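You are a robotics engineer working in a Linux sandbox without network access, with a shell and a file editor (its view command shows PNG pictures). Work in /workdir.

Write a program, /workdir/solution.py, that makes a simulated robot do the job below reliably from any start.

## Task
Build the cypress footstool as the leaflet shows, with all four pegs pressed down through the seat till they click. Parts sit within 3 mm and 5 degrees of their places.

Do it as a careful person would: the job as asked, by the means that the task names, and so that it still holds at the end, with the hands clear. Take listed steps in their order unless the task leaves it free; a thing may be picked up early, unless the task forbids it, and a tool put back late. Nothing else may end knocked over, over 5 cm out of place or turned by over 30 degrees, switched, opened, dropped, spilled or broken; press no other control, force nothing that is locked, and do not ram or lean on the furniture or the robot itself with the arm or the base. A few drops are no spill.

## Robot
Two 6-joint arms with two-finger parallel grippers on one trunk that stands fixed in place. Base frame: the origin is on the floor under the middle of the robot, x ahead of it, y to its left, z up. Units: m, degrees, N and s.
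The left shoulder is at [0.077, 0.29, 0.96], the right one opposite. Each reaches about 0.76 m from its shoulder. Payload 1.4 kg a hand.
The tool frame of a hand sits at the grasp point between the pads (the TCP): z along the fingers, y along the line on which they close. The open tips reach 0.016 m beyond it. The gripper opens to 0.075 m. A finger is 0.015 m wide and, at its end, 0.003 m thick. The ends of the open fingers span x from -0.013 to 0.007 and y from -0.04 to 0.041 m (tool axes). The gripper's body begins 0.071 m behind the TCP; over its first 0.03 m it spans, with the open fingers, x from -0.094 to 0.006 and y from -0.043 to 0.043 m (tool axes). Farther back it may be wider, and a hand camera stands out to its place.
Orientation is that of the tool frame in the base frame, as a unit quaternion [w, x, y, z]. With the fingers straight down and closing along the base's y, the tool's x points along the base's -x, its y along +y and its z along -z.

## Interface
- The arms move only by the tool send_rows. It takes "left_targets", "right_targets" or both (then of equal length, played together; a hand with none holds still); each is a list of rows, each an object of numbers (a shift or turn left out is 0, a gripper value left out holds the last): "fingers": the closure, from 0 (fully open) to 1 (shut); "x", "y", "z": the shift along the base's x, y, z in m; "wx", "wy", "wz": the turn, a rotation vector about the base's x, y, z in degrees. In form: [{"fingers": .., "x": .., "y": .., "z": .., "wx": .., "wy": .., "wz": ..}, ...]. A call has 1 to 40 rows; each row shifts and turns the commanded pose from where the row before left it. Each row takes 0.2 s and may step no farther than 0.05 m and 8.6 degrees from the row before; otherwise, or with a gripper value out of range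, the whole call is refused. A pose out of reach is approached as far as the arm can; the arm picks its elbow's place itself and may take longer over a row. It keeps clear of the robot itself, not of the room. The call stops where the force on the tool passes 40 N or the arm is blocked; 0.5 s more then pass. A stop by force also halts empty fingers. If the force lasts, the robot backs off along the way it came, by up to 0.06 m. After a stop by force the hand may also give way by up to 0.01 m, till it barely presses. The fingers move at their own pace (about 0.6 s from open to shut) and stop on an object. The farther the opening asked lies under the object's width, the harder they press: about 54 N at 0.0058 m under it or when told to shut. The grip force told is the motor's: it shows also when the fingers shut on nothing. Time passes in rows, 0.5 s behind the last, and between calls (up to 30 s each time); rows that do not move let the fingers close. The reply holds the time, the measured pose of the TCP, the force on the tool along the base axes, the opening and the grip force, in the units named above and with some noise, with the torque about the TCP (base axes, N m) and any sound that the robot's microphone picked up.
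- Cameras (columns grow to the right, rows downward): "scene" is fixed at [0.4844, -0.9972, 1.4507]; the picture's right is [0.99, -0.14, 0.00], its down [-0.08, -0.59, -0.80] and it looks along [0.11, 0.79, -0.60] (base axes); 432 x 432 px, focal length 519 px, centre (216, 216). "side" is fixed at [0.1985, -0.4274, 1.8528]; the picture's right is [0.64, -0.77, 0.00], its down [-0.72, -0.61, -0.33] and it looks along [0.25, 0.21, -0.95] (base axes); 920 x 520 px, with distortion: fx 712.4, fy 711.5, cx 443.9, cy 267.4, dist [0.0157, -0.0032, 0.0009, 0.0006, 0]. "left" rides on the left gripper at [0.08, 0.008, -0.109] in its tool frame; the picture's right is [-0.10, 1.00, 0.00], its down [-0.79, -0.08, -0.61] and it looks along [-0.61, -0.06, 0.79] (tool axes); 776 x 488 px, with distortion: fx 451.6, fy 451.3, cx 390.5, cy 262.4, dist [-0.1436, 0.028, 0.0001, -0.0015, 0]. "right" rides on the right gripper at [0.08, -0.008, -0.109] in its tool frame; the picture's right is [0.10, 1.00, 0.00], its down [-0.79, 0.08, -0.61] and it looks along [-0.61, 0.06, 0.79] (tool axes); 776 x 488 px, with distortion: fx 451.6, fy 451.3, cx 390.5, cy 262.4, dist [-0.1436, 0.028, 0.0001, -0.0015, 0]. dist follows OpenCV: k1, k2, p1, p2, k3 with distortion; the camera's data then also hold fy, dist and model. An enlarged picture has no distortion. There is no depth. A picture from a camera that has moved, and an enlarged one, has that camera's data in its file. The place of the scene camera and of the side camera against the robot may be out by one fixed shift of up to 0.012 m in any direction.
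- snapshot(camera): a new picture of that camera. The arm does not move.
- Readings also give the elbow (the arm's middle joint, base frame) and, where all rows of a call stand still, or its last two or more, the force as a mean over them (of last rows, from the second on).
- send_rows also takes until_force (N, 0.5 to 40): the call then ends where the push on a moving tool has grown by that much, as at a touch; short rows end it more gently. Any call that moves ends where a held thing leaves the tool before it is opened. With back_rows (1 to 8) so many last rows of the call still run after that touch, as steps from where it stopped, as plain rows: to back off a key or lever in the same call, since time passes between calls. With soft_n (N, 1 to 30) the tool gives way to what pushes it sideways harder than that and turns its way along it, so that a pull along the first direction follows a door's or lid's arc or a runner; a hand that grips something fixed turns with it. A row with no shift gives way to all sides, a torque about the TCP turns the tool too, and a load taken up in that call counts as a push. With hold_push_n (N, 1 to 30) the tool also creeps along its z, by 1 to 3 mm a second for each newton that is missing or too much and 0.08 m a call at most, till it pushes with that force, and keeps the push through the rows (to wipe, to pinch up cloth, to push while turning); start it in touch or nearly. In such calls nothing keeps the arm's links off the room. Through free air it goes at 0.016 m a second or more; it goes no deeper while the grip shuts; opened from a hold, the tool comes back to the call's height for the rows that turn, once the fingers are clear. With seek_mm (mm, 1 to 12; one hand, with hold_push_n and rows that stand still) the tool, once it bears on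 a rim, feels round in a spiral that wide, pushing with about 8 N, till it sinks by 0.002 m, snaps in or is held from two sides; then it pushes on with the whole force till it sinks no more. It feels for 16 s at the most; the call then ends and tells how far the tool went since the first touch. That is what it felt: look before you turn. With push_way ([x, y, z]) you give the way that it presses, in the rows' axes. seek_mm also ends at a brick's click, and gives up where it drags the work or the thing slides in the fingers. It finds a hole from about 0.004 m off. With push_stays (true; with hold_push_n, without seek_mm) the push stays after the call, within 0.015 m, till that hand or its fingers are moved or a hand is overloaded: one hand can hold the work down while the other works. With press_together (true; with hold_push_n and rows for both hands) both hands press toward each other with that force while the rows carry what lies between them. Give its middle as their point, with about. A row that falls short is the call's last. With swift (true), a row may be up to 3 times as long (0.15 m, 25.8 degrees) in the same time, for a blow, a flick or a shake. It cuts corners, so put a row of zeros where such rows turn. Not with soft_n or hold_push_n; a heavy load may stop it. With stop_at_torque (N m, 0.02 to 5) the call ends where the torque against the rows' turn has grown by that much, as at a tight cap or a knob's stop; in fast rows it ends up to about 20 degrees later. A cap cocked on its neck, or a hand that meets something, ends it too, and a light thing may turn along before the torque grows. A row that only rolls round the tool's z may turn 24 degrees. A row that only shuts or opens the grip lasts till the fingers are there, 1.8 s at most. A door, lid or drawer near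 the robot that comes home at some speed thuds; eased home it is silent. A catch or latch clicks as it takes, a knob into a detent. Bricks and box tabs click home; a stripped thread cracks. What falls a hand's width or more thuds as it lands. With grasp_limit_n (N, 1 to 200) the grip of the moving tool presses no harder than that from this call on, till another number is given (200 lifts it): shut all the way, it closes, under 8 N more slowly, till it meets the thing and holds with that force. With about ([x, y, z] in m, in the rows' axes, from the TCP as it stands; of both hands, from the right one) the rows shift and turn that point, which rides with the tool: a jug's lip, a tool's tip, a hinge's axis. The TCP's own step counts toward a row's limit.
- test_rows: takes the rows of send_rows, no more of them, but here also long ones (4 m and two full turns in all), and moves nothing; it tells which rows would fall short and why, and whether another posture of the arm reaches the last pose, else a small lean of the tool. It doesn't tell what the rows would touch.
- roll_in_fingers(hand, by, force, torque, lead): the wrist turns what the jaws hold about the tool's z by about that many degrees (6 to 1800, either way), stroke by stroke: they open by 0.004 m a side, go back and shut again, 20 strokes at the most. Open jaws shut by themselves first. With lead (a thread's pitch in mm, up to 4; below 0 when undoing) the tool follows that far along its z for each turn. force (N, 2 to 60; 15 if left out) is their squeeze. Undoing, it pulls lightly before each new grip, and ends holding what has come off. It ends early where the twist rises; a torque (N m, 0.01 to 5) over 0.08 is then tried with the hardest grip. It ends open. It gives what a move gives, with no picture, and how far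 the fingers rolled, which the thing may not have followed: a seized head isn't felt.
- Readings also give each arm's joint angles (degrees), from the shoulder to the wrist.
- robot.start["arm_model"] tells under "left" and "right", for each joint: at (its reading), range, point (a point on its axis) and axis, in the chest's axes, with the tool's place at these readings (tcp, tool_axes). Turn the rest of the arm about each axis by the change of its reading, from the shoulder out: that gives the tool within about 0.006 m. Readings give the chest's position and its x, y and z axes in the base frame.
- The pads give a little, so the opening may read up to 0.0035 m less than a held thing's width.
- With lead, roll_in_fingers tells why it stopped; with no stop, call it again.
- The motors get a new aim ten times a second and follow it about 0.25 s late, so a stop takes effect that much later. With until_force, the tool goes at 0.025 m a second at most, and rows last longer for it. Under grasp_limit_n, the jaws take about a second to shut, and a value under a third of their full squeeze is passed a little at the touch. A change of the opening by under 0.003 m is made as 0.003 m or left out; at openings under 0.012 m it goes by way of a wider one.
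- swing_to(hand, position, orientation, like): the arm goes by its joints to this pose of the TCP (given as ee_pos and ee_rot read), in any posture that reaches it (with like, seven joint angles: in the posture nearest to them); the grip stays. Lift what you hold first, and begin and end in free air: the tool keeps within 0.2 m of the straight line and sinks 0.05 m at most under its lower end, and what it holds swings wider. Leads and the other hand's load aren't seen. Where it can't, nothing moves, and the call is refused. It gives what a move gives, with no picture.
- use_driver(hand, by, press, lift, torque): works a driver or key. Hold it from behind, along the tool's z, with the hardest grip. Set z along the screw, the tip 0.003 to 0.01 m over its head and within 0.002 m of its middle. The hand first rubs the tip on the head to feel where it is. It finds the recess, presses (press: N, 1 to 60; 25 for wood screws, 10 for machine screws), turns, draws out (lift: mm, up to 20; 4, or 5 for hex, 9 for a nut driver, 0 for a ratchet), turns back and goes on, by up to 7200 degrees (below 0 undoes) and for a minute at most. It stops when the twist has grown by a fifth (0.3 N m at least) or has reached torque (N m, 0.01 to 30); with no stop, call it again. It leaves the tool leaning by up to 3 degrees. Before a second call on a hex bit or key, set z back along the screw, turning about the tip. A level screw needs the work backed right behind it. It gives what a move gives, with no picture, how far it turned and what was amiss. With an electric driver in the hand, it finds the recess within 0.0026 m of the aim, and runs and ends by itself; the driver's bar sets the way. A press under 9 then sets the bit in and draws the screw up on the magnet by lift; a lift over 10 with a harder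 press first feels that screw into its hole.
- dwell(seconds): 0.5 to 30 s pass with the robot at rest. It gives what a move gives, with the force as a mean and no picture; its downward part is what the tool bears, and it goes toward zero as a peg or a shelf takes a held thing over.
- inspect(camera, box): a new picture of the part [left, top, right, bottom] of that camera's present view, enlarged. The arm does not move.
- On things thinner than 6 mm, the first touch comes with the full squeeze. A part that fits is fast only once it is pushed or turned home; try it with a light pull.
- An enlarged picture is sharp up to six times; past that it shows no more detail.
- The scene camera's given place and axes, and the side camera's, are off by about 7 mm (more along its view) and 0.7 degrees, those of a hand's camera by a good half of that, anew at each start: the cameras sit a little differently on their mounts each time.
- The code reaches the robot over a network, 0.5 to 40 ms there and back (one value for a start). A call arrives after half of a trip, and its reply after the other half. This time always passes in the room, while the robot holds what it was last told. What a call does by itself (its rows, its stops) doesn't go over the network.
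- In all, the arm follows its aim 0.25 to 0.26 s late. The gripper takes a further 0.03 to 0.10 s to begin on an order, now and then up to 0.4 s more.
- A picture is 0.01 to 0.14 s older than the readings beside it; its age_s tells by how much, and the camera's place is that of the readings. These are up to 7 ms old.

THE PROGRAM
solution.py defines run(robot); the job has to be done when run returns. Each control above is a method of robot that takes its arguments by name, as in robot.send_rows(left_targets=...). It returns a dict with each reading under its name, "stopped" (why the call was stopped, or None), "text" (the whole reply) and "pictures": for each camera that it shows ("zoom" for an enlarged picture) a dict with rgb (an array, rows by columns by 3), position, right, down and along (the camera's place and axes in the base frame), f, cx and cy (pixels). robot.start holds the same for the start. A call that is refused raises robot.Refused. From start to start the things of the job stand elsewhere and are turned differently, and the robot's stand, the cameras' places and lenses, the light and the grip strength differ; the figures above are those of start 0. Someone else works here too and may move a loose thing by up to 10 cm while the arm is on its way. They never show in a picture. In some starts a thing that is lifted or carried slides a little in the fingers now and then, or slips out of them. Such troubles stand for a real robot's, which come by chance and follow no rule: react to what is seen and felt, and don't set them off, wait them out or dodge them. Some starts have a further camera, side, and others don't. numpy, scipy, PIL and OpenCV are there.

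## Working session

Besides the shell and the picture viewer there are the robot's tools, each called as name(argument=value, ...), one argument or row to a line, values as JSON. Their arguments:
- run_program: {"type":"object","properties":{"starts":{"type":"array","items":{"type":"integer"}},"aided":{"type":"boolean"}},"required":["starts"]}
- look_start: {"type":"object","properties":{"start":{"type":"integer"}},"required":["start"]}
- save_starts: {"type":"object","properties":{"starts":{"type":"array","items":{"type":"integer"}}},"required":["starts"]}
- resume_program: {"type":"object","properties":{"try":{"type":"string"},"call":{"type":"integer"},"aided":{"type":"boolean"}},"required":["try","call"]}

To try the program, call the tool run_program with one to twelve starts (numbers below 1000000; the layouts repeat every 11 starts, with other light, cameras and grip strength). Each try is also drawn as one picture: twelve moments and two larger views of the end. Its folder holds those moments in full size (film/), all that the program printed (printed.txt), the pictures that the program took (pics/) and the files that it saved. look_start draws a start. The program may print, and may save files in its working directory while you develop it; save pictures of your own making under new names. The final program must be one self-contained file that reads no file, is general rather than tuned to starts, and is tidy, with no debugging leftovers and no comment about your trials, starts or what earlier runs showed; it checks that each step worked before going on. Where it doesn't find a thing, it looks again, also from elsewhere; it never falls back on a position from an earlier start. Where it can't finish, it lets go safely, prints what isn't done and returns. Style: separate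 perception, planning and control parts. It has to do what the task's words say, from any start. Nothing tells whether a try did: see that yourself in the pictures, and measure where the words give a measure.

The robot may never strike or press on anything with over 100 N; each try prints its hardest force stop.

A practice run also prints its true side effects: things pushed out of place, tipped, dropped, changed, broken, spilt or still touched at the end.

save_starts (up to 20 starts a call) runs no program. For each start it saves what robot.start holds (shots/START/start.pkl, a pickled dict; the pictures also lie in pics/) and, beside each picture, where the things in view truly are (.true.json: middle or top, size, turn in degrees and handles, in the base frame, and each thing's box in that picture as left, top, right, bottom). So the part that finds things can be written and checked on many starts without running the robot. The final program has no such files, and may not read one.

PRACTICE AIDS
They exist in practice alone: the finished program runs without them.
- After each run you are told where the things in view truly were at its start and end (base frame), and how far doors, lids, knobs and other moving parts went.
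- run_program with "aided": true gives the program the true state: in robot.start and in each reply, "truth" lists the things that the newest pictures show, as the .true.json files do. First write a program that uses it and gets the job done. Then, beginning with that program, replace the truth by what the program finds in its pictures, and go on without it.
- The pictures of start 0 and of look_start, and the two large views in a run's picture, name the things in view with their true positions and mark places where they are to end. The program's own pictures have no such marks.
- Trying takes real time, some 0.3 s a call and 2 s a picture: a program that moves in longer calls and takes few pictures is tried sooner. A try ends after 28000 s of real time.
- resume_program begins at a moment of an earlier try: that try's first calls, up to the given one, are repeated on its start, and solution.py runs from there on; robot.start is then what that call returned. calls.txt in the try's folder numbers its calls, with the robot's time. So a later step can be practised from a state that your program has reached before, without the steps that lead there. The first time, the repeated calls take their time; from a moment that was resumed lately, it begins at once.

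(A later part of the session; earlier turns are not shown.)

```bash
cd /workdir; cat src/g1_space.py
```

```text
# ======================================================================================
# Planning, first part: room to move, ways through it, and grips.
# ======================================================================================

AMPLE = 0.03  # clearances are not told apart beyond this
RIGHTING = 4.0  # the cost of the grips that serve to stand a fallen board up
LEAST_ROOM, EASY_ROOM = 4.0, 16.0  # degrees to the end of a joint's range


def clearances(points, obstacles):
    """How far each point is from the nearest of some (shape, pose) pairs, up to twice what is ample."""
    columns = np.ascontiguousarray(points.reshape(-1, 3).T)
    squares = np.full(columns.shape[1], (2 * AMPLE) ** 2)
    if len(obstacles) and len(squares):
        corners = spread_over(np.array([where for _, where in obstacles]), np.array([shape.corners for shape, _ in obstacles]))
        lows, highs = corners.min(1) - 2 * AMPLE, corners.max(1) + 2 * AMPLE
        for k in np.flatnonzero(((lows < columns.max(1)) & (highs > columns.min(1))).all(1)):
            shape, where = obstacles[k]
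            near = np.flatnonzero(((columns > lows[k, :, None]) & (columns < highs[k, :, None])).all(0))
            local = where[:3, :3].T @ (columns[:, near] - where[:3, 3:])
            outside = np.maximum(np.maximum(shape.boxes[:, 0, :, None] - local, local - shape.boxes[:, 1, :, None]), 0)
            squares[near] = np.minimum(squares[near], (outside ** 2).sum(1).min(0))
    return np.sqrt(squares).reshape(points.shape[:-1])


def shadows(obstacles):
    """The same obstacles, let down to the table."""
    return [(shape, pose(where[:3, :3], (*where[:2, 3], TABLE))) for shape, where in obstacles]


@cache
def hand_skin(opening):
    """Points on a hand, in the tool frame, and the room that each needs."""
    groups = [(lump_points(finger_lumps(opening), 0.011), 0.003), (lump_points(palm_lumps(opening), 0.02), 0.007),
              (lump_points(CAMERA_LUMPS + MOTOR_LUMPS, 0.026), 0.008)]
    return np.vstack([points for points, _ in groups]), np.concatenate([np.full(len(points), room) for points, room in groups])


@cache
def outer_skin(shape):
    return lump_points([box_lump(shape.low, shape.high)], 0.014)


HAND_CORNERS = np.array([(x, side * y, z) for x, y, z in ((0.108, 0.02, -0.107), (0.008, 0.04, -0.058), (-0.096, 0.04, -0.058))
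                         for side in (-1, 1)])
ARM_SKINS = {link: lump_points([ARM_LUMPS[link]], 0.05) for link in (2, 3)}
HAND_BLOCK = Shape([[(-0.096, -0.06, -0.2), (0.01, 0.06, FINGER_REACH)], [(0.0, -0.02, -0.14), (0.108, 0.02, -0.107)]])
ARM_BLOCKS = {link: Shape([[corners[0, 0, 0], corners[1, 1, 1]]]) for link, corners in ARM_LUMPS.items()}


def arm_obstacles(arm, joints=None):
    links = arm.links(joints)
    return [(HAND_BLOCK, links[-1])] + [(block, links[link]) for link, block in ARM_BLOCKS.items()]


def link_clearances(links, obstacles):
    """The clearance of the forearm and the wrist, for each of some postures."""
    points = np.concatenate([spread_over(links[link], skin) for link, skin in ARM_SKINS.items()], -2)
    return clearances(points, obstacles).min(-1) - 0.01


def arm_clearance(arm, tools, opening, obstacles):
    """The least clearance of an arm with its tool at these poses. The fingers may touch the table."""
    skin, room = hand_skin(opening)
    points = spread_over(np.asarray(tools), skin)
    above = np.where(room > 0.005, points[..., 2] - TABLE - room, np.where(points[..., 2] < TABLE - 0.001, -1, AMPLE))
    least = min(np.minimum(clearances(points, obstacles) - room, above).min(), AMPLE)
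    return least if least < 0 else min(least, link_clearances(arm.links(arm.solve(tools)), obstacles).min())


def reach_costs(arm, tools):
    """Nothing for poses that the arm reaches with ease, infinite for those that it does not reach."""
    joints = arm.solve(tools)
    room = arm.room(joints)
    return np.where(room < LEAST_ROOM, np.inf, 0.5 * np.clip(1 - room / EASY_ROOM, 0, 1) + 0.3 * arm.failures_near(joints) ** 2)


class WayFinder:
    """Finds ways through the joints' space on which an arm keeps clear, and its load stays low over the bare table."""

    def __init__(self, arm, goal, obstacles, table, opening):
        self.arm, self.obstacles, self.table = arm, obstacles, table
        self.skin, self.room = hand_skin(round(opening, 3))
        self.probes = np.vstack([HAND_CORNERS, Z * FINGER_REACH])
        if arm.load is not None:
            load = carry(arm.in_hand, outer_skin(arm.load.shape))
            self.probes = np.vstack([self.probes, load[-8:], load[:-8:len(load) // 10]])
            self.skin, self.room = np.vstack([self.skin, load]), np.r_[self.room, np.full(len(load), 0.002)]
        self.ends = np.array([arm.joints, goal])
        self.end_tools = arm.links(self.ends)[-1]
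        self.end_gaps = self._clearance(self.ends)

    def search(self):
        """The corners of the way, as joint readings; None if there is none."""
        if self.arm.load is None and self._passable(*self.ends, 0.025):
            return self.ends[1:]
        corners = self._corners()
        for wanted, cramped in ((0.025, False), (0.014, False), (0.006, False), (0.006, True)):
            stops = np.vstack([self.ends, corners[self._is_clear(corners, wanted)][:90]])
            if cramped:
                stops = np.vstack([stops[:60], *(self._exits(end, wanted) for end in self.ends)])
            costs, passed = self._costs(stops), set()
            for _ in range(700):
                lengths, before = dijkstra(costs, indices=1, return_predecessors=True)
                if np.isinf(lengths[0]):
                    break
                way = [0]
                while way[-1] != 1:
                    way.append(before[way[-1]])
                for first, second in zip(way, way[1:]):
                    if (first, second) not in passed and not self._passable(stops[first], stops[second], wanted):
                        costs[first, second] = costs[second, first] = np.inf
                        break
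                    passed.add((first, second))
                else:
                    return stops[way[1:]]
        return None

    def _corners(self):
        """Joint readings over both ends, and in pairs, one low and one high, scattered between them."""
        chance, count = np.random.default_rng(len(self.arm.failures)), 200
        over = [raised(tool, height) for height in (0.015, 0.035, 0.07, 0.12, 0.17) for tool in self.end_tools]
        shares = chance.uniform(-0.1, 1.1, (count, 1))
        joints = self.ends[0] + (shares + chance.uniform(-0.3, 0.8, (count, 1))).clip(0, 1) * (self.ends[1] - self.ends[0])
        if self.arm.load is None or self.arm.load.shape is PEG:
            joints[:, 3:] += chance.normal(size=(count, 3)) * [12, 5, 15] * chance.uniform(-1, 1.5, (count, 1)).clip(0)
        tools = np.repeat(self.arm.links(joints)[-1][:, None], 2, 1)
        first, last = self.end_tools[:, :3, 3]
        places = (first + shares * (last - first))[:, :2] + chance.normal(size=(count, 2)) * chance.uniform(0.01, 0.12, (count, 1))
        low, high = sorted((first[2], last[2]))
        tools[:, :, :2, 3] = places[:, None]
        tools[:, :, 2, 3] = [low, high] + chance.uniform(size=(count, 2)) ** 2 * [0.08, max(0.95 - high, 0) + 0.1]
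        if self.arm.load is not None:
            tools = tools[np.argsort(self._harm(tools).sum(1) * chance.uniform(size=count))]
        tools = tools.reshape(-1, 4, 4)
        return self.arm.solve(np.vstack([over, tools[np.abs(tools[:, 1, 3]) < 0.58]]))

    def _exits(self, end, wanted):
        """The freest joint readings that lie a short, clear stretch from one end: for a hand that is under something."""
        joints = end + np.random.default_rng(0).normal(size=(200, 6)) * [6, 8, 10, 10, 10, 12]
        joints = joints[self._is_clear(joints, wanted)]
        exits = (near for near in joints[np.argsort(-self._clearance(joints))] if self._passable(end, near, wanted))
        return np.reshape(list(itertools.islice(exits, 15)), (-1, 6))

    def _costs(self, stops):
        """What each straight stretch costs: its length, weighed by the harm that a slip would do on it and by its risk of being blocked."""
        first, second = np.triu_indices(len(stops), 1)
        shares = np.array([0.1, 0.3, 0.5, 0.7, 0.9])[:, None, None]
        tools = self.arm.links(stops[first] + shares * (stops[second] - stops[first]))[-1]
        probes = spread_over(tools, self.probes)
        weights = 1 + 30 * (np.minimum(clearances(probes, self.obstacles), probes[..., 2] - TABLE) < 0.012).any((0, 2))
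        if self.arm.load is not None:
            weights = weights * self._harm(tools).mean(0)
        costs = np.zeros((len(stops), len(stops)))
        costs[first, second] = weights * np.linalg.norm((stops[first] - stops[second]) * [1, 1, 1, 0.6, 0.6, 0.4], axis=1) + 6
        return costs + costs.T

    def _harm(self, tools):
        """How bad it would be if the load fell from these poses: it scatters with height, and may hit parts or leave the table."""
        shape, poses = self.arm.load.shape, tools @ self.arm.in_hand
        corners = spread_over(poses, shape.corners)
        height = (corners[..., 2].min(-1) - TABLE).clip(0)
        lost = self.table.brink(corners[..., 0].min(-1), height) * (1 - 0.65 * poses[..., 2, 2] ** 8)
        points = np.concatenate([corners[..., ::3, :], corners.mean(-2, keepdims=True)], -2)
        points[..., 2] = TABLE + 0.01
        below = [(other, where) for other, where in self.obstacles if (other is STOOL if shape is PEG else isinstance(other, Board))]
        over = clearances(points, shadows(below)).min(-1) < 0.005
        harm = 100 * lost * (1 - 0.6 * over) if shape is PEG else 60 * lost + 3 * over
        return harm + (height / 0.05).clip(0.5) + 8 * ~self.table.holds(corners, -0.01)

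    def _clearance(self, joints):
        links = self.arm.links(joints)
        points = spread_over(links[-1], self.skin)
        gaps = (np.minimum(clearances(points, self.obstacles), points[..., 2] - TABLE) - self.room).min(-1)
        return np.minimum(gaps, link_clearances(links, self.obstacles))

    def _is_clear(self, joints, wanted):
        """Near the ends, no more clearance is asked for than these have."""
        clear = self.arm.room(joints) >= min(1.0, *self.arm.room(self.ends) - 1)
        if clear.any():
            places = self.arm.links(joints[clear])[-1][:, None, :3, 3]
            allowed = (self.end_gaps - 0.002 + 6 * wanted * np.linalg.norm(places - self.end_tools[:, :3, 3], axis=2)).min(1)
            clear[clear] = self._clearance(joints[clear]) >= np.minimum(allowed, wanted)
        return clear

    def _passable(self, first, second, wanted):
        joints = np.linspace(first, second, int(np.abs(second - first).max() / 2) + 3)
        return all(self._is_clear(joints[2::5], wanted)) and all(self._is_clear(joints, wanted))


def camera_aimed(place, target, above_axis=8.0):
    """The tool pose at a place from which its camera has a target a little above the picture's middle."""
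    facing = heading(np.subtract(target, place))
    tool = pose(pointing(facing), place)
    for _ in range(3):
        tool = pose(pointing(facing, angle_between(target - carry(tool, HAND_CAMERA), -Z) + above_axis - CAMERA_LEAN), place)
    return tool


def arm_points(arm, joints):
    """The middle of the forearm, the wrist and the TCP."""
    links = arm.links(joints)
    return np.stack([links[2] @ shift(0.12), links[3], links[-1]], -3)[..., :3, 3]


def choose_lookout(arm, target, sight_lines, busy=()):
    """Joint readings at which an idle arm looks at a target, and leaves these lines of sight and these places free."""
    side = SIDES[arm.hand]
    places = [(x, side * y, z) for x, y in ((0.23, 0.3), (0.25, 0.38), (0.27, 0.47), (0.21, 0.46), (0.18, 0.51)) for z in (1.0, 1.06, 1.12)]
    aimed = [camera_aimed(place, target) for place in places]
    tools = aimed + [pose(turn(Z, side * 20) @ tool[:3, :3], tool[:3, 3]) for tool in aimed] + [pose(pointing(0), place) for place in places]
    lines = np.array([np.linspace(*line, 40) for line in sight_lines])
    options = []
    for joints, askance in zip(arm.solve(tools), np.repeat((0.0, 0.1, 0.6), len(places))):
        if arm.room(joints) >= LEAST_ROOM:
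            blocked = (clearances(lines, arm_obstacles(arm, joints)).min(1) < 0.015).mean()
            gaps = np.linalg.norm(arm_points(arm, joints)[:, None] - np.reshape(busy, (-1, 3)), axis=2).min(1, initial=1.0)
            options.append((blocked + 6 * (0.3 - gaps).clip(0).sum() + askance + np.abs(joints - arm.joints).sum() / 1500, joints))
    return min(options, key=lambda option: option[0])[1]


def choose_viewpoint(arm, target, obstacles, low=False):
    """Joint readings at which a hand's camera looks closely at a spot on the table; None if there are none."""
    outward = heading(target - [SWING_AXIS[0], SIDES[arm.hand] * SWING_AXIS[1], 0])
    stands = itertools.product((0.06, 0.09), (0.14, 0.18)) if low else itertools.product((0.2, 0.24, 0.16), (0.06, 0.12, 0.18))
    for (height, away), aside in itertools.product(stands, (0, 25, -25, 50, -50, 75, -75)):
        tool = camera_aimed(target + Z * height - away * turn(Z, outward + aside)[:, 0], target)
        if arm.room(arm.solve(tool)) >= LEAST_ROOM and arm_clearance(arm, [tool], FULL_OPENING, obstacles) > 0.02:
            return arm.solve(tool)
    return None


def choose_retreat(arm, obstacles):
    """The pose to which a hand can go straight that leaves the table the farthest below it."""
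    tool, options = arm.tool.pose, []
    inward = unit(np.array([SWING_AXIS[0], SIDES[arm.hand] * SWING_AXIS[1], tool[2, 3]]) - tool[:3, 3])
    least = min(arm_clearance(arm, [tool], round(arm.opening, 3), obstacles), 0.008) - 0.002
    least_room = np.clip(arm.room(arm.joints) - 1, 0, LEAST_ROOM)
    for way, length in itertools.product((Z, Z + 0.5 * inward, Z - tool[:3, 2], Z - 0.5 * inward), (0.16, 0.12, 0.08, 0.04)):
        tools = np.array([shift(*way / way[2] * length * share) @ tool for share in np.linspace(0.1, 1, 10)])
        if tools[-1, 2, 3] < 1.0 and arm.room(arm.solve(tools)).min() > least_room:
            if arm_clearance(arm, tools, round(arm.opening, 3), obstacles) >= least:
                options.append((length - 0.01 * norm(way[:2]), tools[-1]))
    return max(options, key=lambda option: option[0], default=(0, tool))[1]


def choose_vantage(arm, body, grip, obstacles):
    """A pose from which to see a peg from above before taking it at a slant; None if the grip needs none or has none."""
    hover = grip.hover(body.pose)
    if body.shape is PEG and hover[2, 0] < -0.4:
        for degrees, height in itertools.product((30, 20, 10), (0.03, 0.015, 0.05)):
            tool = shift(*body.middle + Z * height) @ pose(turn(hover[:3, 1], degrees)) @ shift(*-body.middle) @ hover
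            if arm.room(arm.solve(tool)) >= LEAST_ROOM and arm_clearance(arm, [tool], grip.opening, obstacles) > 0.012:
                return tool
    return None


@dataclass
class Grip:
    tool: np.ndarray  # in the part's frame
    width: float
    opening: float
    back_off: float  # along the fingers, till they are well clear of the part
    cost: float

    def hover(self, where):
        return where @ self.tool @ shift(z=-self.back_off)


def pinches(shape, tip, up, closing, width, opening, depth, leans, cost=0.0):
    """Grips from above with the fingers' lowest corner at tip, this deep under the part's top, camera on either side."""
    grips = []
    for side, lean in itertools.product((1, -1), leans):
        rotation = np.c_[np.cross(side * closing, -up), side * closing, -up] @ turn(Y, -lean)
        place = tip + up * 0.007 * abs(math.sin(math.radians(lean))) - rotation[:, 2] * FINGER_REACH
        awkward = max(lean - 15, -lean, 0) / 70
        grip = Grip(pose(rotation, place), width, opening, (depth + 0.022) / math.cos(math.radians(lean)), cost + awkward)
        skin, room = hand_skin(opening)
        if (clearances(carry(grip.tool, skin), [(shape, np.eye(4))]) >= room).all():
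            grips.append(grip)
    return grips


def make_grips():
    leans = (-12, 0, 12, 22, 32, 40)
    leg = pinches(LEG, Z * (LEG_HIGH - 0.046), Z, X, LEG_THICK, 0.055, 0.046, leans)
    for y in (-0.04, 0.04):
        leg += pinches(LEG, Y * y + Z * (LEG_HIGH - 0.034), Z, X, LEG_THICK, 0.055, 0.034, leans, 0.35)
    for side in (-1, 1):
        horn, width = Y * side * (LEG_WIDE + LEG_NOTCH) / 4 + Z * LEG_HIGH, (LEG_WIDE - LEG_NOTCH) / 2
        for up in (X, -X):
            leg += pinches(LEG, horn - Z * 0.012 - up * 0.008, up, Y, width, 0.07, 0.019, (0, 15, 28), RIGHTING)
            slanted = pinches(LEG, horn - Z * 0.02 - up * 0.008, up, Y, width, 0.07, 0.019, (45,), RIGHTING)
            leg += [grip for grip in slanted if grip.tool[2, 2] < 0]
    leg += [grip for up in (Y, -Y) for grip in pinches(LEG, up * 0.02 + Z * 0.08, up, X, LEG_THICK, 0.055, 0.05, (0, 45), RIGHTING)]
    rail = [grip for up in (Y, -Y) for grip in pinches(RAIL, Z * RAIL_HIGH / 2 - up * 0.007, up, Z, RAIL_HIGH, 0.062, 0.016,
                                                       (0, 15, 28, 45), RIGHTING)]
    for x in (0, -0.025, 0.025, -0.05, 0.05):
        rail += pinches(RAIL, X * x + Z * (RAIL_HIGH - 0.026), Z, Y, RAIL_THICK, 0.05, 0.026, leans, 6 * abs(x))
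    seat = []
    for x in (0, -0.012, 0.012, -0.024, 0.024):
        seat += pinches(SEAT, X * x + Z * 0.004, Z, Y, 2 * SLOT_INNER, 0.055, 0.018, leans, 10 * abs(x))
    bottom = X * (PEG_THICK / 2 - 0.0003)
    peg = []
    for opening, cost in ((0.032, 0.0), (0.022, 0.2)):
        peg += pinches(PEG, bottom, -X, Y, PEG_THICK, opening, PEG_THICK, (0, 15, 28), cost)
        for end in (-1, 1):
            slanted = pinches(PEG, bottom + Z * end * 0.008, -X, Y, PEG_THICK, opening, PEG_THICK, (45,), cost - 0.4)
            peg += [grip for grip in slanted if grip.tool[2, 2] * end < 0]
    peg += pinches(PEG, bottom, -X, Z, PEG_LONG, 0.058, PEG_THICK, (0, 15, 28, 38), 0.4)
    stool = [replace(grip, tool=SEAT_PLACE @ grip.tool) for grip in seat[:len(seat) // 5]]
    return {LEG: leg, RAIL: rail, SEAT: seat, PEG: peg, STOOL: stool}


GRIPS = make_grips()
```

```bash
cd /workdir; cat src/g2_moves.py
```

```text
# ======================================================================================
# Planning, second part: where to build, and which hand takes what where.
# A layout maps bodies to poses; a site is the pose of the finished stool.
# ======================================================================================

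STOOL_ROOM = Shape([(STOOL.low, STOOL.high)])
PEG_STARTED = 0.011  # how deep a peg is put into its hole before it is let go
PEG_POSES = np.array([upright(0, 0, PEG_LONG / 2 - PEG_STARTED, yaw) @ pose(turn(X, flip)) for yaw in range(0, 360, 15) for flip in (0, 180)])
LEG_FIT, PART_FIT = (0.0014, 0.8), (0.0025, 2.0)  # m and degrees by which the second leg and other boards may be off
LIFT = 0.022
RISE = {LEG: LIFT, RAIL: 0.064, SEAT: 0.03, PEG: 0.028}  # how far above its place in the stool a part is first brought
LEAST_CLEARANCE, EASY_CLEARANCE = 0.001, 0.012
SKEWS = np.array([pose(turn(X, degrees)) for degrees in (0, 22, -22)])  # the pads square a lying peg that is taken askew
ASKEW = 0.5  # the cost of that
HAND_OVER = 1.2  # the cost of putting a thing down and taking it again
JIGGLE = 0.012  # more than the rail lets a leg slide along its groove


@dataclass
class Step:
    """A part that still has to go into the stool, with the places (in the stool's frame) that would do."""

    body: Body
    places: list

    def goals(self, site):
        """Pairs of a place's number and a pose of the part there."""
        ways = PEG_POSES if self.body.shape is PEG else [np.eye(4), HALF_TURN]
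        return [(k, site @ place @ way) for k, place in enumerate(self.places) for way in ways]


@dataclass
class Move:
    """One arm takes a body to a goal: into the stool if place is given, else to a spot on the table."""

    arm: Arm
    body: Body
    grip: Grip
    goal: np.ndarray
    cost: float
    place: np.ndarray = None

    def tools(self):
        return [self.grip.hover(self.body.pose), self.grip.hover(self.goal), self.goal @ self.grip.tool]


@dataclass
class Drag:
    """One arm hooks its shut fingers into a slot of the seat and draws it over the table."""

    arm: Arm
    body: Body
    hook: np.ndarray  # the tool in the seat's frame
    pull: np.ndarray  # in the seat's frame
    goal: np.ndarray
    cost: float

    def tools(self):
        return [self.body.pose @ self.hook, self.goal @ self.hook]


@dataclass
class Shove:
    """One arm grips the stool by its seat and slides it through some poses."""

    arm: Arm
    body: Body
    grip: Grip
    goals: list

    def tools(self):
        return [self.grip.hover(self.body.pose), self.goals[-1] @ self.grip.tool]


@dataclass
class Press:
    """One arm pushes a peg home with its shut fingers."""

    arm: Arm
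    body: Body
    rotation: np.ndarray
    tip: np.ndarray  # the point of the tool that bears on the peg


class NoPlan(Exception):
    pass


def standing(layout, *without):
    return [(body.shape, where) for body, where in layout.items() if body not in without]


def without_pegs(layout):
    return {body: where for body, where in layout.items() if body.shape is not PEG}


def stretches(poses):
    """How far out each arm, the left and the right, has to reach to some poses."""
    return np.array([np.hypot(poses[..., 0, 3] - SWING_AXIS[0], poses[..., 1, 3] - side * SWING_AXIS[1]) for side in SIDES.values()])


def crowding(clearance):
    return np.inf if clearance < LEAST_CLEARANCE else 0.5 * max(0.0, 1 - clearance / EASY_CLEARANCE)


@cache
def grip_tables(shape):
    grips = GRIPS[shape]
    return (np.array([grip.tool for grip in grips]), np.array([grip.hover(np.eye(4)) for grip in grips]),
            np.array([grip.cost for grip in grips]))


def grip_reach(arm, shape, poses, rise):
    """For each pose of a part and each grip, the cost of reaching it there, over it and lifted."""
    tools, hovers, _ = grip_tables(shape)
    poses = np.asarray(poses)
    costs = np.full((len(poses), len(tools)), np.inf)
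    at, grip = np.nonzero(poses[:, 2, :3] @ tools[:, :3, 2].T < -0.6)
    worst = np.zeros(len(at))
    for frames, lift in ((tools, rise), (hovers, 0.0), (tools, 0.0)):
        reached = poses[at] @ frames[grip]
        reached[:, 2, 3] += lift
        worst = np.maximum(worst, reach_costs(arm, reached))
        at, grip, worst = (column[np.isfinite(worst)] for column in (at, grip, worst))
    costs[at, grip] = worst
    return costs


def grip_crowding(arm, grip, where, obstacles):
    return crowding(arm_clearance(arm, [where @ grip.tool, grip.hover(where)], grip.opening, obstacles))


def cheapest(costs, extra, tries=60):
    """The index and sum for which costs plus a slowly computed extra is least; (None, infinity) if there is none."""
    best, least = None, np.inf
    for flat in np.argsort(costs, axis=None)[:tries]:
        index = np.unravel_index(flat, costs.shape)
        if costs[index] >= least:
            break
        total = costs[index] + extra(*index)
        if total < least:
            best, least = index, total
    return best, least


def footprints(shape, poses):
    """Points over the outline of a part, on the table, for each of its poses."""
    poses, shares = np.asarray(poses), np.linspace(0, 1, 12)[:, None]
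    loops = shape.corners[[[0, 1, 3, 2, 0], [0, 1, 5, 4, 0], [0, 2, 6, 4, 0]]]
    outlines = np.array([np.vstack([a + shares * (b - a) for a, b in zip(loop, loop[1:])]) for loop in loops])
    points = spread_over(poses, outlines[np.abs(poses[:, 2, :3]).argmax(1)])
    points[..., 2] = TABLE + 0.004
    return points


def floor_gaps(shape, poses, obstacles):
    """How far a part at each pose stands from the nearest of the obstacles."""
    poses = np.asarray(poses)
    gaps = clearances(footprints(shape, poses), obstacles).min(1)
    for other, where in obstacles:
        local = np.einsum("nij,ni->nj", poses[:, :3, :3], np.r_[carry(where, other.middle)[:2], TABLE] - poses[:, :3, 3])
        gaps[((local > shape.low - 0.01) & (local < shape.high + 0.01)).all(1)] = 0
    return gaps


class Planner:
    def __init__(self, arms, table):
        self.arms, self.table = arms, table
        self.spots = {}

    def _edge_costs(self, x, height):
        """What it costs to hold a peg this high and this near to the table's edge, where it would be lost if it slipped."""
        return 2.5 * self.table.brink(x, height)

    def _site_costs(self, sites):
        """The cost of holes that lie near the table's edge, or too far out for a hand to press from straight above."""
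        holes = sites[:, None] @ HOLE_PLACES
        far = np.interp(stretches(holes).min(0), (0.48, 0.535, 0.635), (0.0, 0.66, 6.0))
        return (far + self._edge_costs(holes[..., 0, 3], STOOL.high[2])).sum(1)

    def choose_site(self, layout, parts):
        """The site that needs the fewest and easiest moves, and the legs in the order in which to place them."""
        legs, rail, seat, pegs = parts
        grid = itertools.product(np.arange(0.3, 0.58, 0.02), np.arange(-0.4, 0.41, 0.025), range(0, 180, 15))
        sites = [upright(x, y, TABLE, yaw) for x, y, yaw in grid]
        sites += [layout[leg] @ place for leg in legs if layout[leg][2, 2] > 0.99 for place in LEG_PLACES]
        sites = np.array(sites)
        fixtures = [(body.shape, where) for body, where in layout.items() if body.shape not in GRIPS]
        sites = sites[self.table.holds(footprints(STOOL, sites), 0.005) & (floor_gaps(STOOL, sites, fixtures) > 0.015)]
        outcomes = []
        for tried, (site, order) in enumerate(self._rank(layout, parts, sites)):
            if len(outcomes) >= 5 - tried // 12 and outcomes:
                break
            steps = [Step(leg, [place]) for leg, place in order] + [Step(rail, [RAIL_PLACE]), Step(seat, [SEAT_PLACE])]
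            steps = [step for step in steps if not is_at(layout[step.body], site @ step.places[0], *LEG_FIT)]
            try:
                moves = list(self.plan(layout, site, steps + [Step(peg, HOLE_PLACES) for peg in pegs]))
                for hole in site @ np.array(HOLE_PLACES):
                    self.plan_press({}, None, hole)
            except NoPlan:
                continue
            outcomes.append((sum(move.cost for move in moves) + self._site_costs(site[None])[0], site, order))
        if not outcomes:
            raise NoPlan("there is no place to build that the arms can serve")
        return min(outcomes, key=lambda outcome: outcome[0])[1:]

    def _rank(self, layout, parts, sites):
        """Promising sites, with the legs' places, by a rough cost that looks at reach alone; first some that differ from each other."""
        legs, rail, seat, pegs = parts
        holes = np.stack([[grip_reach(arm, PEG, (sites[:, None] @ hole @ PEG_POSES[::2]).reshape(-1, 4, 4), RISE[PEG])
                           .reshape(len(sites), -1).min(1) for arm in self.arms] for hole in HOLE_PLACES])
        served = np.isfinite(holes.min(1)).all(0)
        sites, holes = sites[served], holes[..., served]
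        if len(sites) == 0:
            return []
        takes = [[self._taking(arm, layout, peg, slanted=True).min() for arm in self.arms] for peg in pegs]
        takes = np.minimum(takes, HAND_OVER + 0.2)
        costs = self._site_costs(sites)
        costs += np.min([sum((holes[k] + take[:, None]).min(0) for k, take in zip(order, takes))
                        for order in itertools.permutations(range(4), len(pegs))], 0)

        drag = next(self._drags(layout, seat), None)
        drawn = {**without_pegs(layout), seat: drag.goal} if drag else layout

        def rough(body, place):
            takes = np.array([self._taking(arm, drawn if body is seat else layout, body) for arm in self.arms])
            puts = np.array([np.minimum(*[grip_reach(arm, body.shape, sites @ place @ way, RISE[body.shape])
                                          for way in (np.eye(4), HALF_TURN)]) for arm in self.arms])
            puts = puts + grip_tables(body.shape)[2]
            detour = min(takes.min(), 1.0) + HAND_OVER * (2 if body is seat else 1)
            cost = np.minimum((puts + takes[:, None]).min((0, 2)), puts.min((0, 2)) + detour) + 1
            return np.where([is_at(layout[body], site @ place, *LEG_FIT) for site in sites] if body in legs else False, 0, cost)

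        by_leg = np.array([[rough(leg, place) for place in LEG_PLACES] for leg in legs])
        pairings = np.array([by_leg[0, 0] + by_leg[1, 1], by_leg[0, 1] + by_leg[1, 0]])
        costs += pairings.min(0) + rough(rail, RAIL_PLACE) + rough(seat, SEAT_PLACE)
        for body in [rail, seat, *pegs]:
            costs += HAND_OVER * (floor_gaps(STOOL, sites, [(body.shape, layout[body])]) < 0.015)
        distinct, others = [], []
        for k in np.argsort(costs)[:min(np.isfinite(costs).sum(), 400)]:
            alike = any(norm((sites[k] - sites[other])[:2, 3]) <= 0.035 and abs(wrap(yaw_of(sites[k]) - yaw_of(sites[other]), 180)) <= 20
                        for other in distinct)
            (others if alike else distinct).append(k)
        ranked = []
        for k in distinct[:12] + others[:20] + distinct[12:30] + others[20:50]:
            order = zip(legs, LEG_PLACES[::-1] if pairings[:, k].argmin() else LEG_PLACES)
            ranked.append((sites[k], sorted(order, key=lambda pair: norm((layout[pair[0]] - sites[k] @ pair[1])[:2, 3]))))
        return ranked

    def plan(self, layout, site, steps):
        """Yields the moves that finish the stool: the steps in their order, each after those that make room."""
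        layout, steps = dict(layout), list(steps)
        while steps:
            yield from self._making_room(layout, site, steps)
            choices = [(step, self._direct(layout, site, step)) for step in (steps if steps[0].body.shape is PEG else steps[:1])]
            for step, move in sorted(choices, key=lambda pair: pair[1].cost if pair[1] else np.inf):
                moves, trial = [], dict(layout)
                for _ in range(3):
                    cost = move.cost if move else np.inf
                    if cost < 1.4 + HAND_OVER or not (detour := self._detour(trial, site, step, [], cost)):
                        break
                    moves += self._done(trial, detour)
                    move = self._direct(trial, site, step)
                if move:
                    break
            else:
                raise NoPlan(f"no hand can bring the {NAMES[step.body.shape]} to its place")
            yield from self._done(layout, moves + [move])
            if step.body.shape is PEG:
                del layout[step.body]
            steps = [Step(other.body, [place for place in other.places if place is not move.place]) for other in steps if other is not step]

    def handiest_turn(self, layout, peg):
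        """A peg on end is the same from all sides: its pose, turned so that a hand takes it most easily."""
        options = [layout[peg] @ pose(turn(Z, yaw)) for yaw in range(0, 360, 20)]
        return min(options, key=lambda where: min(self._taking(arm, {**layout, peg: where}, peg).min() for arm in self.arms))

    def way_back(self, layout, arm):
        """Where a hand can put down what it holds: where it took it from, or the nearest spot on the table that is still free."""
        shape, origin, others = arm.load.shape, arm.origin, standing(layout, arm.load)
        if not on_table(shape, origin):
            return origin
        steps = np.linspace(-0.12, 0.12, 13)
        changes = sorted(itertools.product(steps, steps, range(-60, 61, 20)), key=lambda change: norm(np.multiply(change, [1, 1, 0.002])))
        spots = np.array([pose(turn(Z, yaw) @ origin[:3, :3], origin[:3, 3] + [x, y, 0]) for x, y, yaw in changes])
        tools = spots @ inverse(arm.in_hand)
        free = self.table.holds(footprints(shape, spots), 0.005) & (floor_gaps(shape, spots, others) > 0.003)
        free &= np.isfinite(reach_costs(arm, tools) + reach_costs(arm, raised(tools, LIFT)))
        return next((spot for spot, tool in zip(spots[free], raised(tools[free], LIFT / 2))
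                     if arm_clearance(arm, [tool], arm.grip.opening, others) > LEAST_CLEARANCE), origin)

    def uncover(self, layout, stool, steps):
        """A slide of the stool, along its legs and then across them, to where the pegs under it can be put in: all, or else one."""
        where, pegs, partial = layout[stool], [step.body for step in steps], None
        cores = spread_over(np.array([layout[peg] for peg in pegs]), np.linspace(-0.38, 0.38, 5)[:, None] * Z * PEG_LONG)
        others = standing(layout, stool, *pegs)
        slides = itertools.product(np.linspace(-0.3, 0.3, 13), np.linspace(-0.16, 0.16, 17))
        for x, y in sorted(slides, key=lambda slide: math.hypot(2 * slide[0], slide[1]))[1:]:
            swept = np.array([where @ shift(x * max(share - 1, 0), y * min(share, 1)) for share in np.linspace(0.1, 2, 20)])
            goal, moved = swept[-1], {**layout, stool: swept[-1]}
            brushed = clearances(cores, [(STOOL, passed) for passed in swept]).min() < PEG_THICK / 4
< truncated lines 302-306 >
...* bool(x * y) + [goal])
                    for move in self.plan(moved, goal, steps):
                        if move.place is not None:
                            self.plan_press(without_pegs(moved), None, goal @ move.place)
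                            partial = partial or shove
                    return shove
        if partial is None:
            raise NoPlan("a peg lies where no hand can take it")
        return partial

    def jiggle(self, layout, stool):
        """A slide of the seat to and fro along its grooves, so that a peg finds the hole of a leg that has stayed behind."""
        return self._shove(layout, stool, [layout[stool] @ shift(y=side * JIGGLE) for side in (1, -1)])

    def _shove(self, layout, stool, goals):
        costs = np.array([self._taking(arm, layout, stool) + grip_reach(arm, STOOL, goals, LIFT).max(0) for arm in self.arms])
        best, _ = cheapest(costs + grip_tables(STOOL)[2],
                           lambda arm, grip: grip_crowding(self.arms[arm], GRIPS[STOOL][grip], goals[-1], standing(layout, stool)))
        if best is None:
            raise NoPlan("no hand can slide the stool")
        return Shove(self.arms[best[0]], stool, GRIPS[STOOL][best[1]], goals)

    def plan_press(self, layout, peg, hole):
        """The way to press a peg home that is the most upright and loads the wrist the least."""
        options = []
        for arm, facing, lean in itertools.product(self.arms, range(0, 360, 15), (0, 6, 12, 18, 24, 30, 36, 42, -8)):
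            rotation, tip = pointing(facing, lean), np.array([0.0045 * np.clip(lean / 10, -1, 1), 0, FINGER_REACH])
            tools = np.array([pose(rotation, carry(hole, Z * height) - rotation @ tip) for height in (0.0, PEG_LONG)])
            cost = reach_costs(arm, tools).max() + abs(lean) / 40
            if np.isfinite(cost):
                joints = arm.solve(tools[0])
                cost += norm(joint_give(arm.hand, joints, tip, -4 * Z)[3:]) + np.abs(joints - arm.joints).sum() / 900
            options.append((cost, tools, Press(arm, peg, rotation, tip)))
        obstacles = standing(layout, peg)
        best, _ = cheapest(np.array([option[0] for option in options]),
                           lambda k: crowding(arm_clearance(options[k][2].arm, raised(options[k][1], 0.016), 0.0, obstacles)))
        if best is None:
            raise NoPlan("no hand can press a peg home")
        return options[best[0]][2]

    @staticmethod
    def _done(layout, moves):
        for move in moves:
            yield move
            layout[move.body] = move.goal

    @staticmethod
    def _built(site, steps):
        """The parts that these steps will have added to the stool."""
        return [(step.body.shape, site @ step.places[0]) for step in steps if step.body.shape is not PEG]

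    def _making_room(self, layout, site, steps):
        """Yields the moves that draw the seat near and clear the site, from the top down, as far as there are free spots by now."""
        for k, step in enumerate(steps):
            yield from self._done(layout, self._draw_near(layout, site, step.body, self._built(site, steps[:k])))
        staying = {body: where for body, where in layout.items() if all(body is not step.body for step in steps)}
        for k, step in sorted(enumerate(steps), key=lambda entry: -max(layout[entry[1].body][2, 3], TABLE + 0.07)):
            later, built = {**staying, step.body: layout[step.body]}, self._built(site, steps[:k])
            if self._in_the_way(later, step.body, built):
                moves = self._detour(layout, site, step, built, np.inf)
                if not moves and self._in_the_way(later, step.body, built[:1]):
                    raise NoPlan(f"the {NAMES[step.body.shape]} cannot be moved out of the way")
                yield from self._done(layout, moves)

    def _in_the_way(self, layout, body, built):
        """Whether a body lies where some parts are to be built, or could not be taken once they are."""
        if not built:
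            return False
        if floor_gaps(body.shape, [layout[body]], shadows(built))[0] < 0.008:
            return True
        return not self._can_take(layout, body, built) and self._can_take(layout, body)

    def _can_take(self, layout, body, more=()):
        return any(np.isfinite(self._taking(arm, layout, body, more)).any() for arm in self.arms)

    def _taking(self, arm, layout, body, more=(), slanted=False):
        """For each grip, the cost of taking a body from where it is."""
        return self._taking_askew(arm, layout, body, more, slanted).min(0)

    @staticmethod
    def _taking_askew(arm, layout, body, more=(), slanted=False):
        """The same for each skew of the hand that will do for this body."""
        grips, where = GRIPS[body.shape], layout[body]
        skews = SKEWS if body.shape is PEG and not on_end(where) else SKEWS[:1]
        costs = grip_reach(arm, body.shape, where @ skews, LIFT)
        costs[1:] += [ASKEW if grip.opening - grip.width > 0.019 else np.inf for grip in grips]
        obstacles = standing(layout, body) + list(more)
        if body.shape is PEG and where[2, 3] > TABLE + PEG_THICK:
            where = raised(where, 0.008)
        for way, k in np.argwhere(np.isfinite(costs)):
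            useful = (abs(grips[k].tool[2, 2]) > 0.6 or not slanted) and (way == 0 or costs[way, k] < costs[0, k])
            costs[way, k] += grip_crowding(arm, grips[k], where @ skews[way], obstacles) if useful else np.inf
        return costs

    def _move(self, arm, layout, body, grip_number, *outcome):
        skew = SKEWS[self._taking_askew(arm, layout, body)[:, grip_number].argmin()]
        grip = GRIPS[body.shape][grip_number]
        return Move(arm, body, replace(grip, tool=skew @ grip.tool), *outcome)

    @staticmethod
    def _putting(arm, site, step, obstacles):
        """For each grip, the cost of putting a part into the stool."""
        shape, goals = step.body.shape, [goal for _, goal in step.goals(site)]
        return [cheapest(costs, lambda goal: grip_crowding(arm, grip, goals[goal], obstacles), 12)[1]
                for grip, costs in zip(GRIPS[shape], grip_reach(arm, shape, goals, RISE[shape]).T)]

    def _direct(self, layout, site, step):
        """The best move that takes a part straight into the stool, if there is one. Holes that are hard for the other hand go first."""
        body, grips = step.body, GRIPS[step.body.shape]
        numbers, goals = zip(*step.goals(site))
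        obstacles = standing(layout, body)
        puts = np.array([grip_reach(arm, body.shape, goals, RISE[body.shape]) for arm in self.arms])
        takes = np.array([self._taking(arm, layout, body) if np.isfinite(put).any() else put[0] for arm, put in zip(self.arms, puts)])
        about_turns = [metres < 0.05 and degrees > 170 for metres, degrees in (distance(layout[body], goal) for goal in goals)]
        costs = puts + takes[:, None] + grip_tables(body.shape)[2] + 1 + np.c_[about_turns]
        urgency = 6 * (body.shape is PEG) * (stretches(np.array(goals))[::-1] - 0.45).clip(0)
        best, cost = cheapest(costs - urgency[..., None],
                              lambda arm, goal, grip: grip_crowding(self.arms[arm], grips[grip], goals[goal], obstacles))
        if best is None:
            return None
        arm, goal, grip = best
        return self._move(self.arms[arm], layout, body, grip, goals[goal], cost + urgency[arm, goal], step.places[numbers[goal]])

    def _spots(self, shape, fallen):
        """Poses on the table at which a part may be put down, and what each grip costs each arm there."""
        if (shape, fallen) not in self.spots:
            rests = [turn(Y, 90)] if shape is PEG else [np.eye(3)]
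            if fallen:
                rests += [rotation for rest in FALLEN[shape] for rotation in (rest[:3, :3], rest[:3, :3].T)]
            rests = [shift(*-(rest @ shape.middle) * [1, 1, 0]) @ levelled(shape, pose(rest)) for rest in rests]
            grid = itertools.product(np.arange(0.28, 0.62, 0.025), np.arange(-0.45, 0.46, 0.03 + 0.015 * fallen), range(0, 360, 20))
            spots = (np.array([upright(x, y, 0, yaw) for x, y, yaw in grid])[:, None] @ np.array(rests)).reshape(-1, 4, 4)
            spots = spots[self.table.holds(footprints(shape, spots), 0.03 if shape is PEG else 0.01)]
            self.spots[shape, fallen] = spots, np.array([grip_reach(arm, shape, spots, LIFT) for arm in self.arms])
        return self.spots[shape, fallen]

    def _detour(self, layout, site, step, built, limit):
        """Moves that leave a part where a hand can take it straight into the stool, once these parts are built."""
        body = step.body
        moves = self._draw_near(layout, site, body, built) or self._hand_over(layout, site, step, built, limit)
        if moves or body.shape is PEG or np.isfinite(limit):
            return moves
        moves = self._hand_over(without_pegs(layout), site, step, built, limit)
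        return moves and self._after_clearing(layout, site, moves[0], [(body.shape, moves[0].goal)], 0.016)

    def _after_clearing(self, layout, site, move, needed, gap):
        """A move, after those that take away what lies within a gap of the room it needs; nothing unless all that is pegs."""
        moves, cleared = [], dict(layout)
        blocking = [body for body in layout if body is not move.body and floor_gaps(body.shape, [layout[body]], needed)[0] < gap]
        if any(body.shape is not PEG for body in blocking):
            return []
        for peg in blocking:
            moves += self._done(cleared, self._hand_over(cleared, site, Step(peg, HOLE_PLACES), [(STOOL_ROOM, site), *needed], np.inf))
        return moves + [move] if len(moves) == len(blocking) else []

    def _hand_over(self, layout, site, step, built, limit):
        """The move, if one costs less than the limit, that puts a part down on a free spot from which it can go into the stool."""
        body, grips = step.body, GRIPS[step.body.shape]
        grip_costs = grip_tables(body.shape)[2]
        takes = np.array([self._taking(arm, layout, body) for arm in self.arms]) + grip_costs / 2
        others = standing(layout, body)
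        puts = np.array([self._putting(arm, site, step, built or others) for arm in self.arms]) + grip_costs
        fallen = bool(body.shape is not PEG and layout[body][2, 2] < 0.9)
        spots, reach = self._spots(body.shape, fallen)
        usable = np.flatnonzero(np.isfinite(reach + takes[:, None]).any((0, 2)) & np.isfinite(reach + puts[:, None]).any((0, 2)) | fallen)
        gaps = floor_gaps(body.shape, spots[usable], others + built + [(STOOL_ROOM, site)])
        spots, reach, gaps = spots[usable[gaps > 0.015]], reach[:, usable[gaps > 0.015]], gaps[gaps > 0.015]
        if len(spots) == 0:
            return []
        for _ in range(2 * fallen):
            onward = (reach + puts[:, None]).min((0, 2)) + HAND_OVER
            puts = np.minimum(puts, (reach + onward[:, None]).min(1) + grip_costs / 2)
        downs, ups = reach + takes[:, None], 2 * reach + puts[:, None]
        for options, obstacles in ((ups, others + built), (downs, others)):
            spot, grip = np.nonzero(np.isfinite(options).any(0))
            blocked = clearances(spread_over(spots[spot] @ grip_tables(body.shape)[0][grip], HAND_CORNERS), obstacles).min(1) < 0.012
            options[:, spot[blocked], grip[blocked]] = np.inf
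        costs = downs.min((0, 2)) + ups.min((0, 2)) + 12 * np.maximum(0.045 - gaps, 0)
        costs += 0.5 * np.linalg.norm(spots[:, :2, 3] - layout[body][:2, 3], axis=1)
        costs += (body.shape is PEG) * self._edge_costs(spots[:, 0, 3] - PEG_LONG / 2, 0.06)
        chosen = {}

        def crowding_at(spot):
            extra = 0
            for options, obstacles, weight in ((ups, others + built, 2), (downs, others, 1)):
                chosen[spot], cost = cheapest(options[:, spot], lambda arm, k: weight * grip_crowding(self.arms[arm], grips[k], spots[spot], obstacles), 6)
                extra += cost - options[:, spot].min()
                if np.isinf(extra):
                    break
            return extra

        best, cost = cheapest(costs, crowding_at, 40)
        if best is None or cost + HAND_OVER + 1 >= limit:
            return []
        arm, grip = chosen[best[0]]
        return [self._move(self.arms[arm], layout, body, grip, spots[best[0]], HAND_OVER + downs[arm, best[0], grip])]

    def _drags(self, layout, seat):
        """Yields, for a seat that no hand can grip, the drags that would change this if no pegs were in the way; the easiest first."""
        if seat.shape is not SEAT or self._can_take(layout, seat):
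            return
        where, boards, drags = layout[seat], standing(without_pegs(layout), seat), []
        for arm, (hook, way), length in itertools.product(self.arms, seat_hooks(), (0.06, 0.09, 0.12, 0.15)):
            goal = where @ shift(*way * length)
            tools = np.array([where @ hook, goal @ hook])
            cost = reach_costs(arm, np.vstack([tools, raised(tools, 0.03)])).max() + 3 * length - hook[2, 2]
            drags += [Drag(arm, seat, hook, way * length, goal, cost)] * bool(np.isfinite(cost))
        for drag in sorted(drags, key=lambda drag: drag.cost):
            if (grip_reach(drag.arm, SEAT, [drag.goal], LIFT)[0] + grip_tables(SEAT)[2]).min() <= 0.75:
                if arm_clearance(drag.arm, drag.tools(), 0.0, boards) >= EASY_CLEARANCE:
                    yield drag

    def _draw_near(self, layout, site, body, built):
        """Moves that drag a seat that is out of reach to where it can be gripped, after taking away the pegs in its way."""
        for drag in self._drags(layout, body):
            swept = [(SEAT, between(layout[body], drag.goal, share)) for share in (0.35, 0.7, 1.0)]
            if floor_gaps(SEAT, [drag.goal], shadows(built))[0] >= 0.02 and (moves := self._after_clearing(layout, site, drag, swept, 0.006)):
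                return moves
        return []


@cache
def seat_hooks():
    """Poses of shut fingers in a slot of the seat, each with a way in which they can draw it."""
    hooks = []
    skin, room = hand_skin(0.0)
    slants = [(lean, 0) for lean in (0, 15, 30, 40)] + [(0, side * roll) for roll in (15, 30, 40) for side in (-1, 1)]
    for side, facing, (lean, roll) in itertools.product((-1, 1), range(0, 360, 30), slants):
        rotation = pointing(facing, lean, roll)
        tips = skin @ rotation.T
        tips = tips[tips[:, 2] < tips[:, 2].min() + 0.015]
        middle = (tips.min(0) + tips.max(0)) / 2
        for x, way in ((0.0, side * Y), (-0.02, -X), (0.02, X)):
            hook = pose(rotation, (x - middle[0], side * (SLOT_INNER + SLOT_OUTER) / 2 - middle[1], SEAT_THICK - 0.012 - tips[:, 2].min()))
            if rotation[:, 2] @ way < 0.1 and (clearances(carry(hook, skin), [(SEAT, np.eye(4))]) >= room).all():
                hooks.append((hook, way))
    return hooks
```

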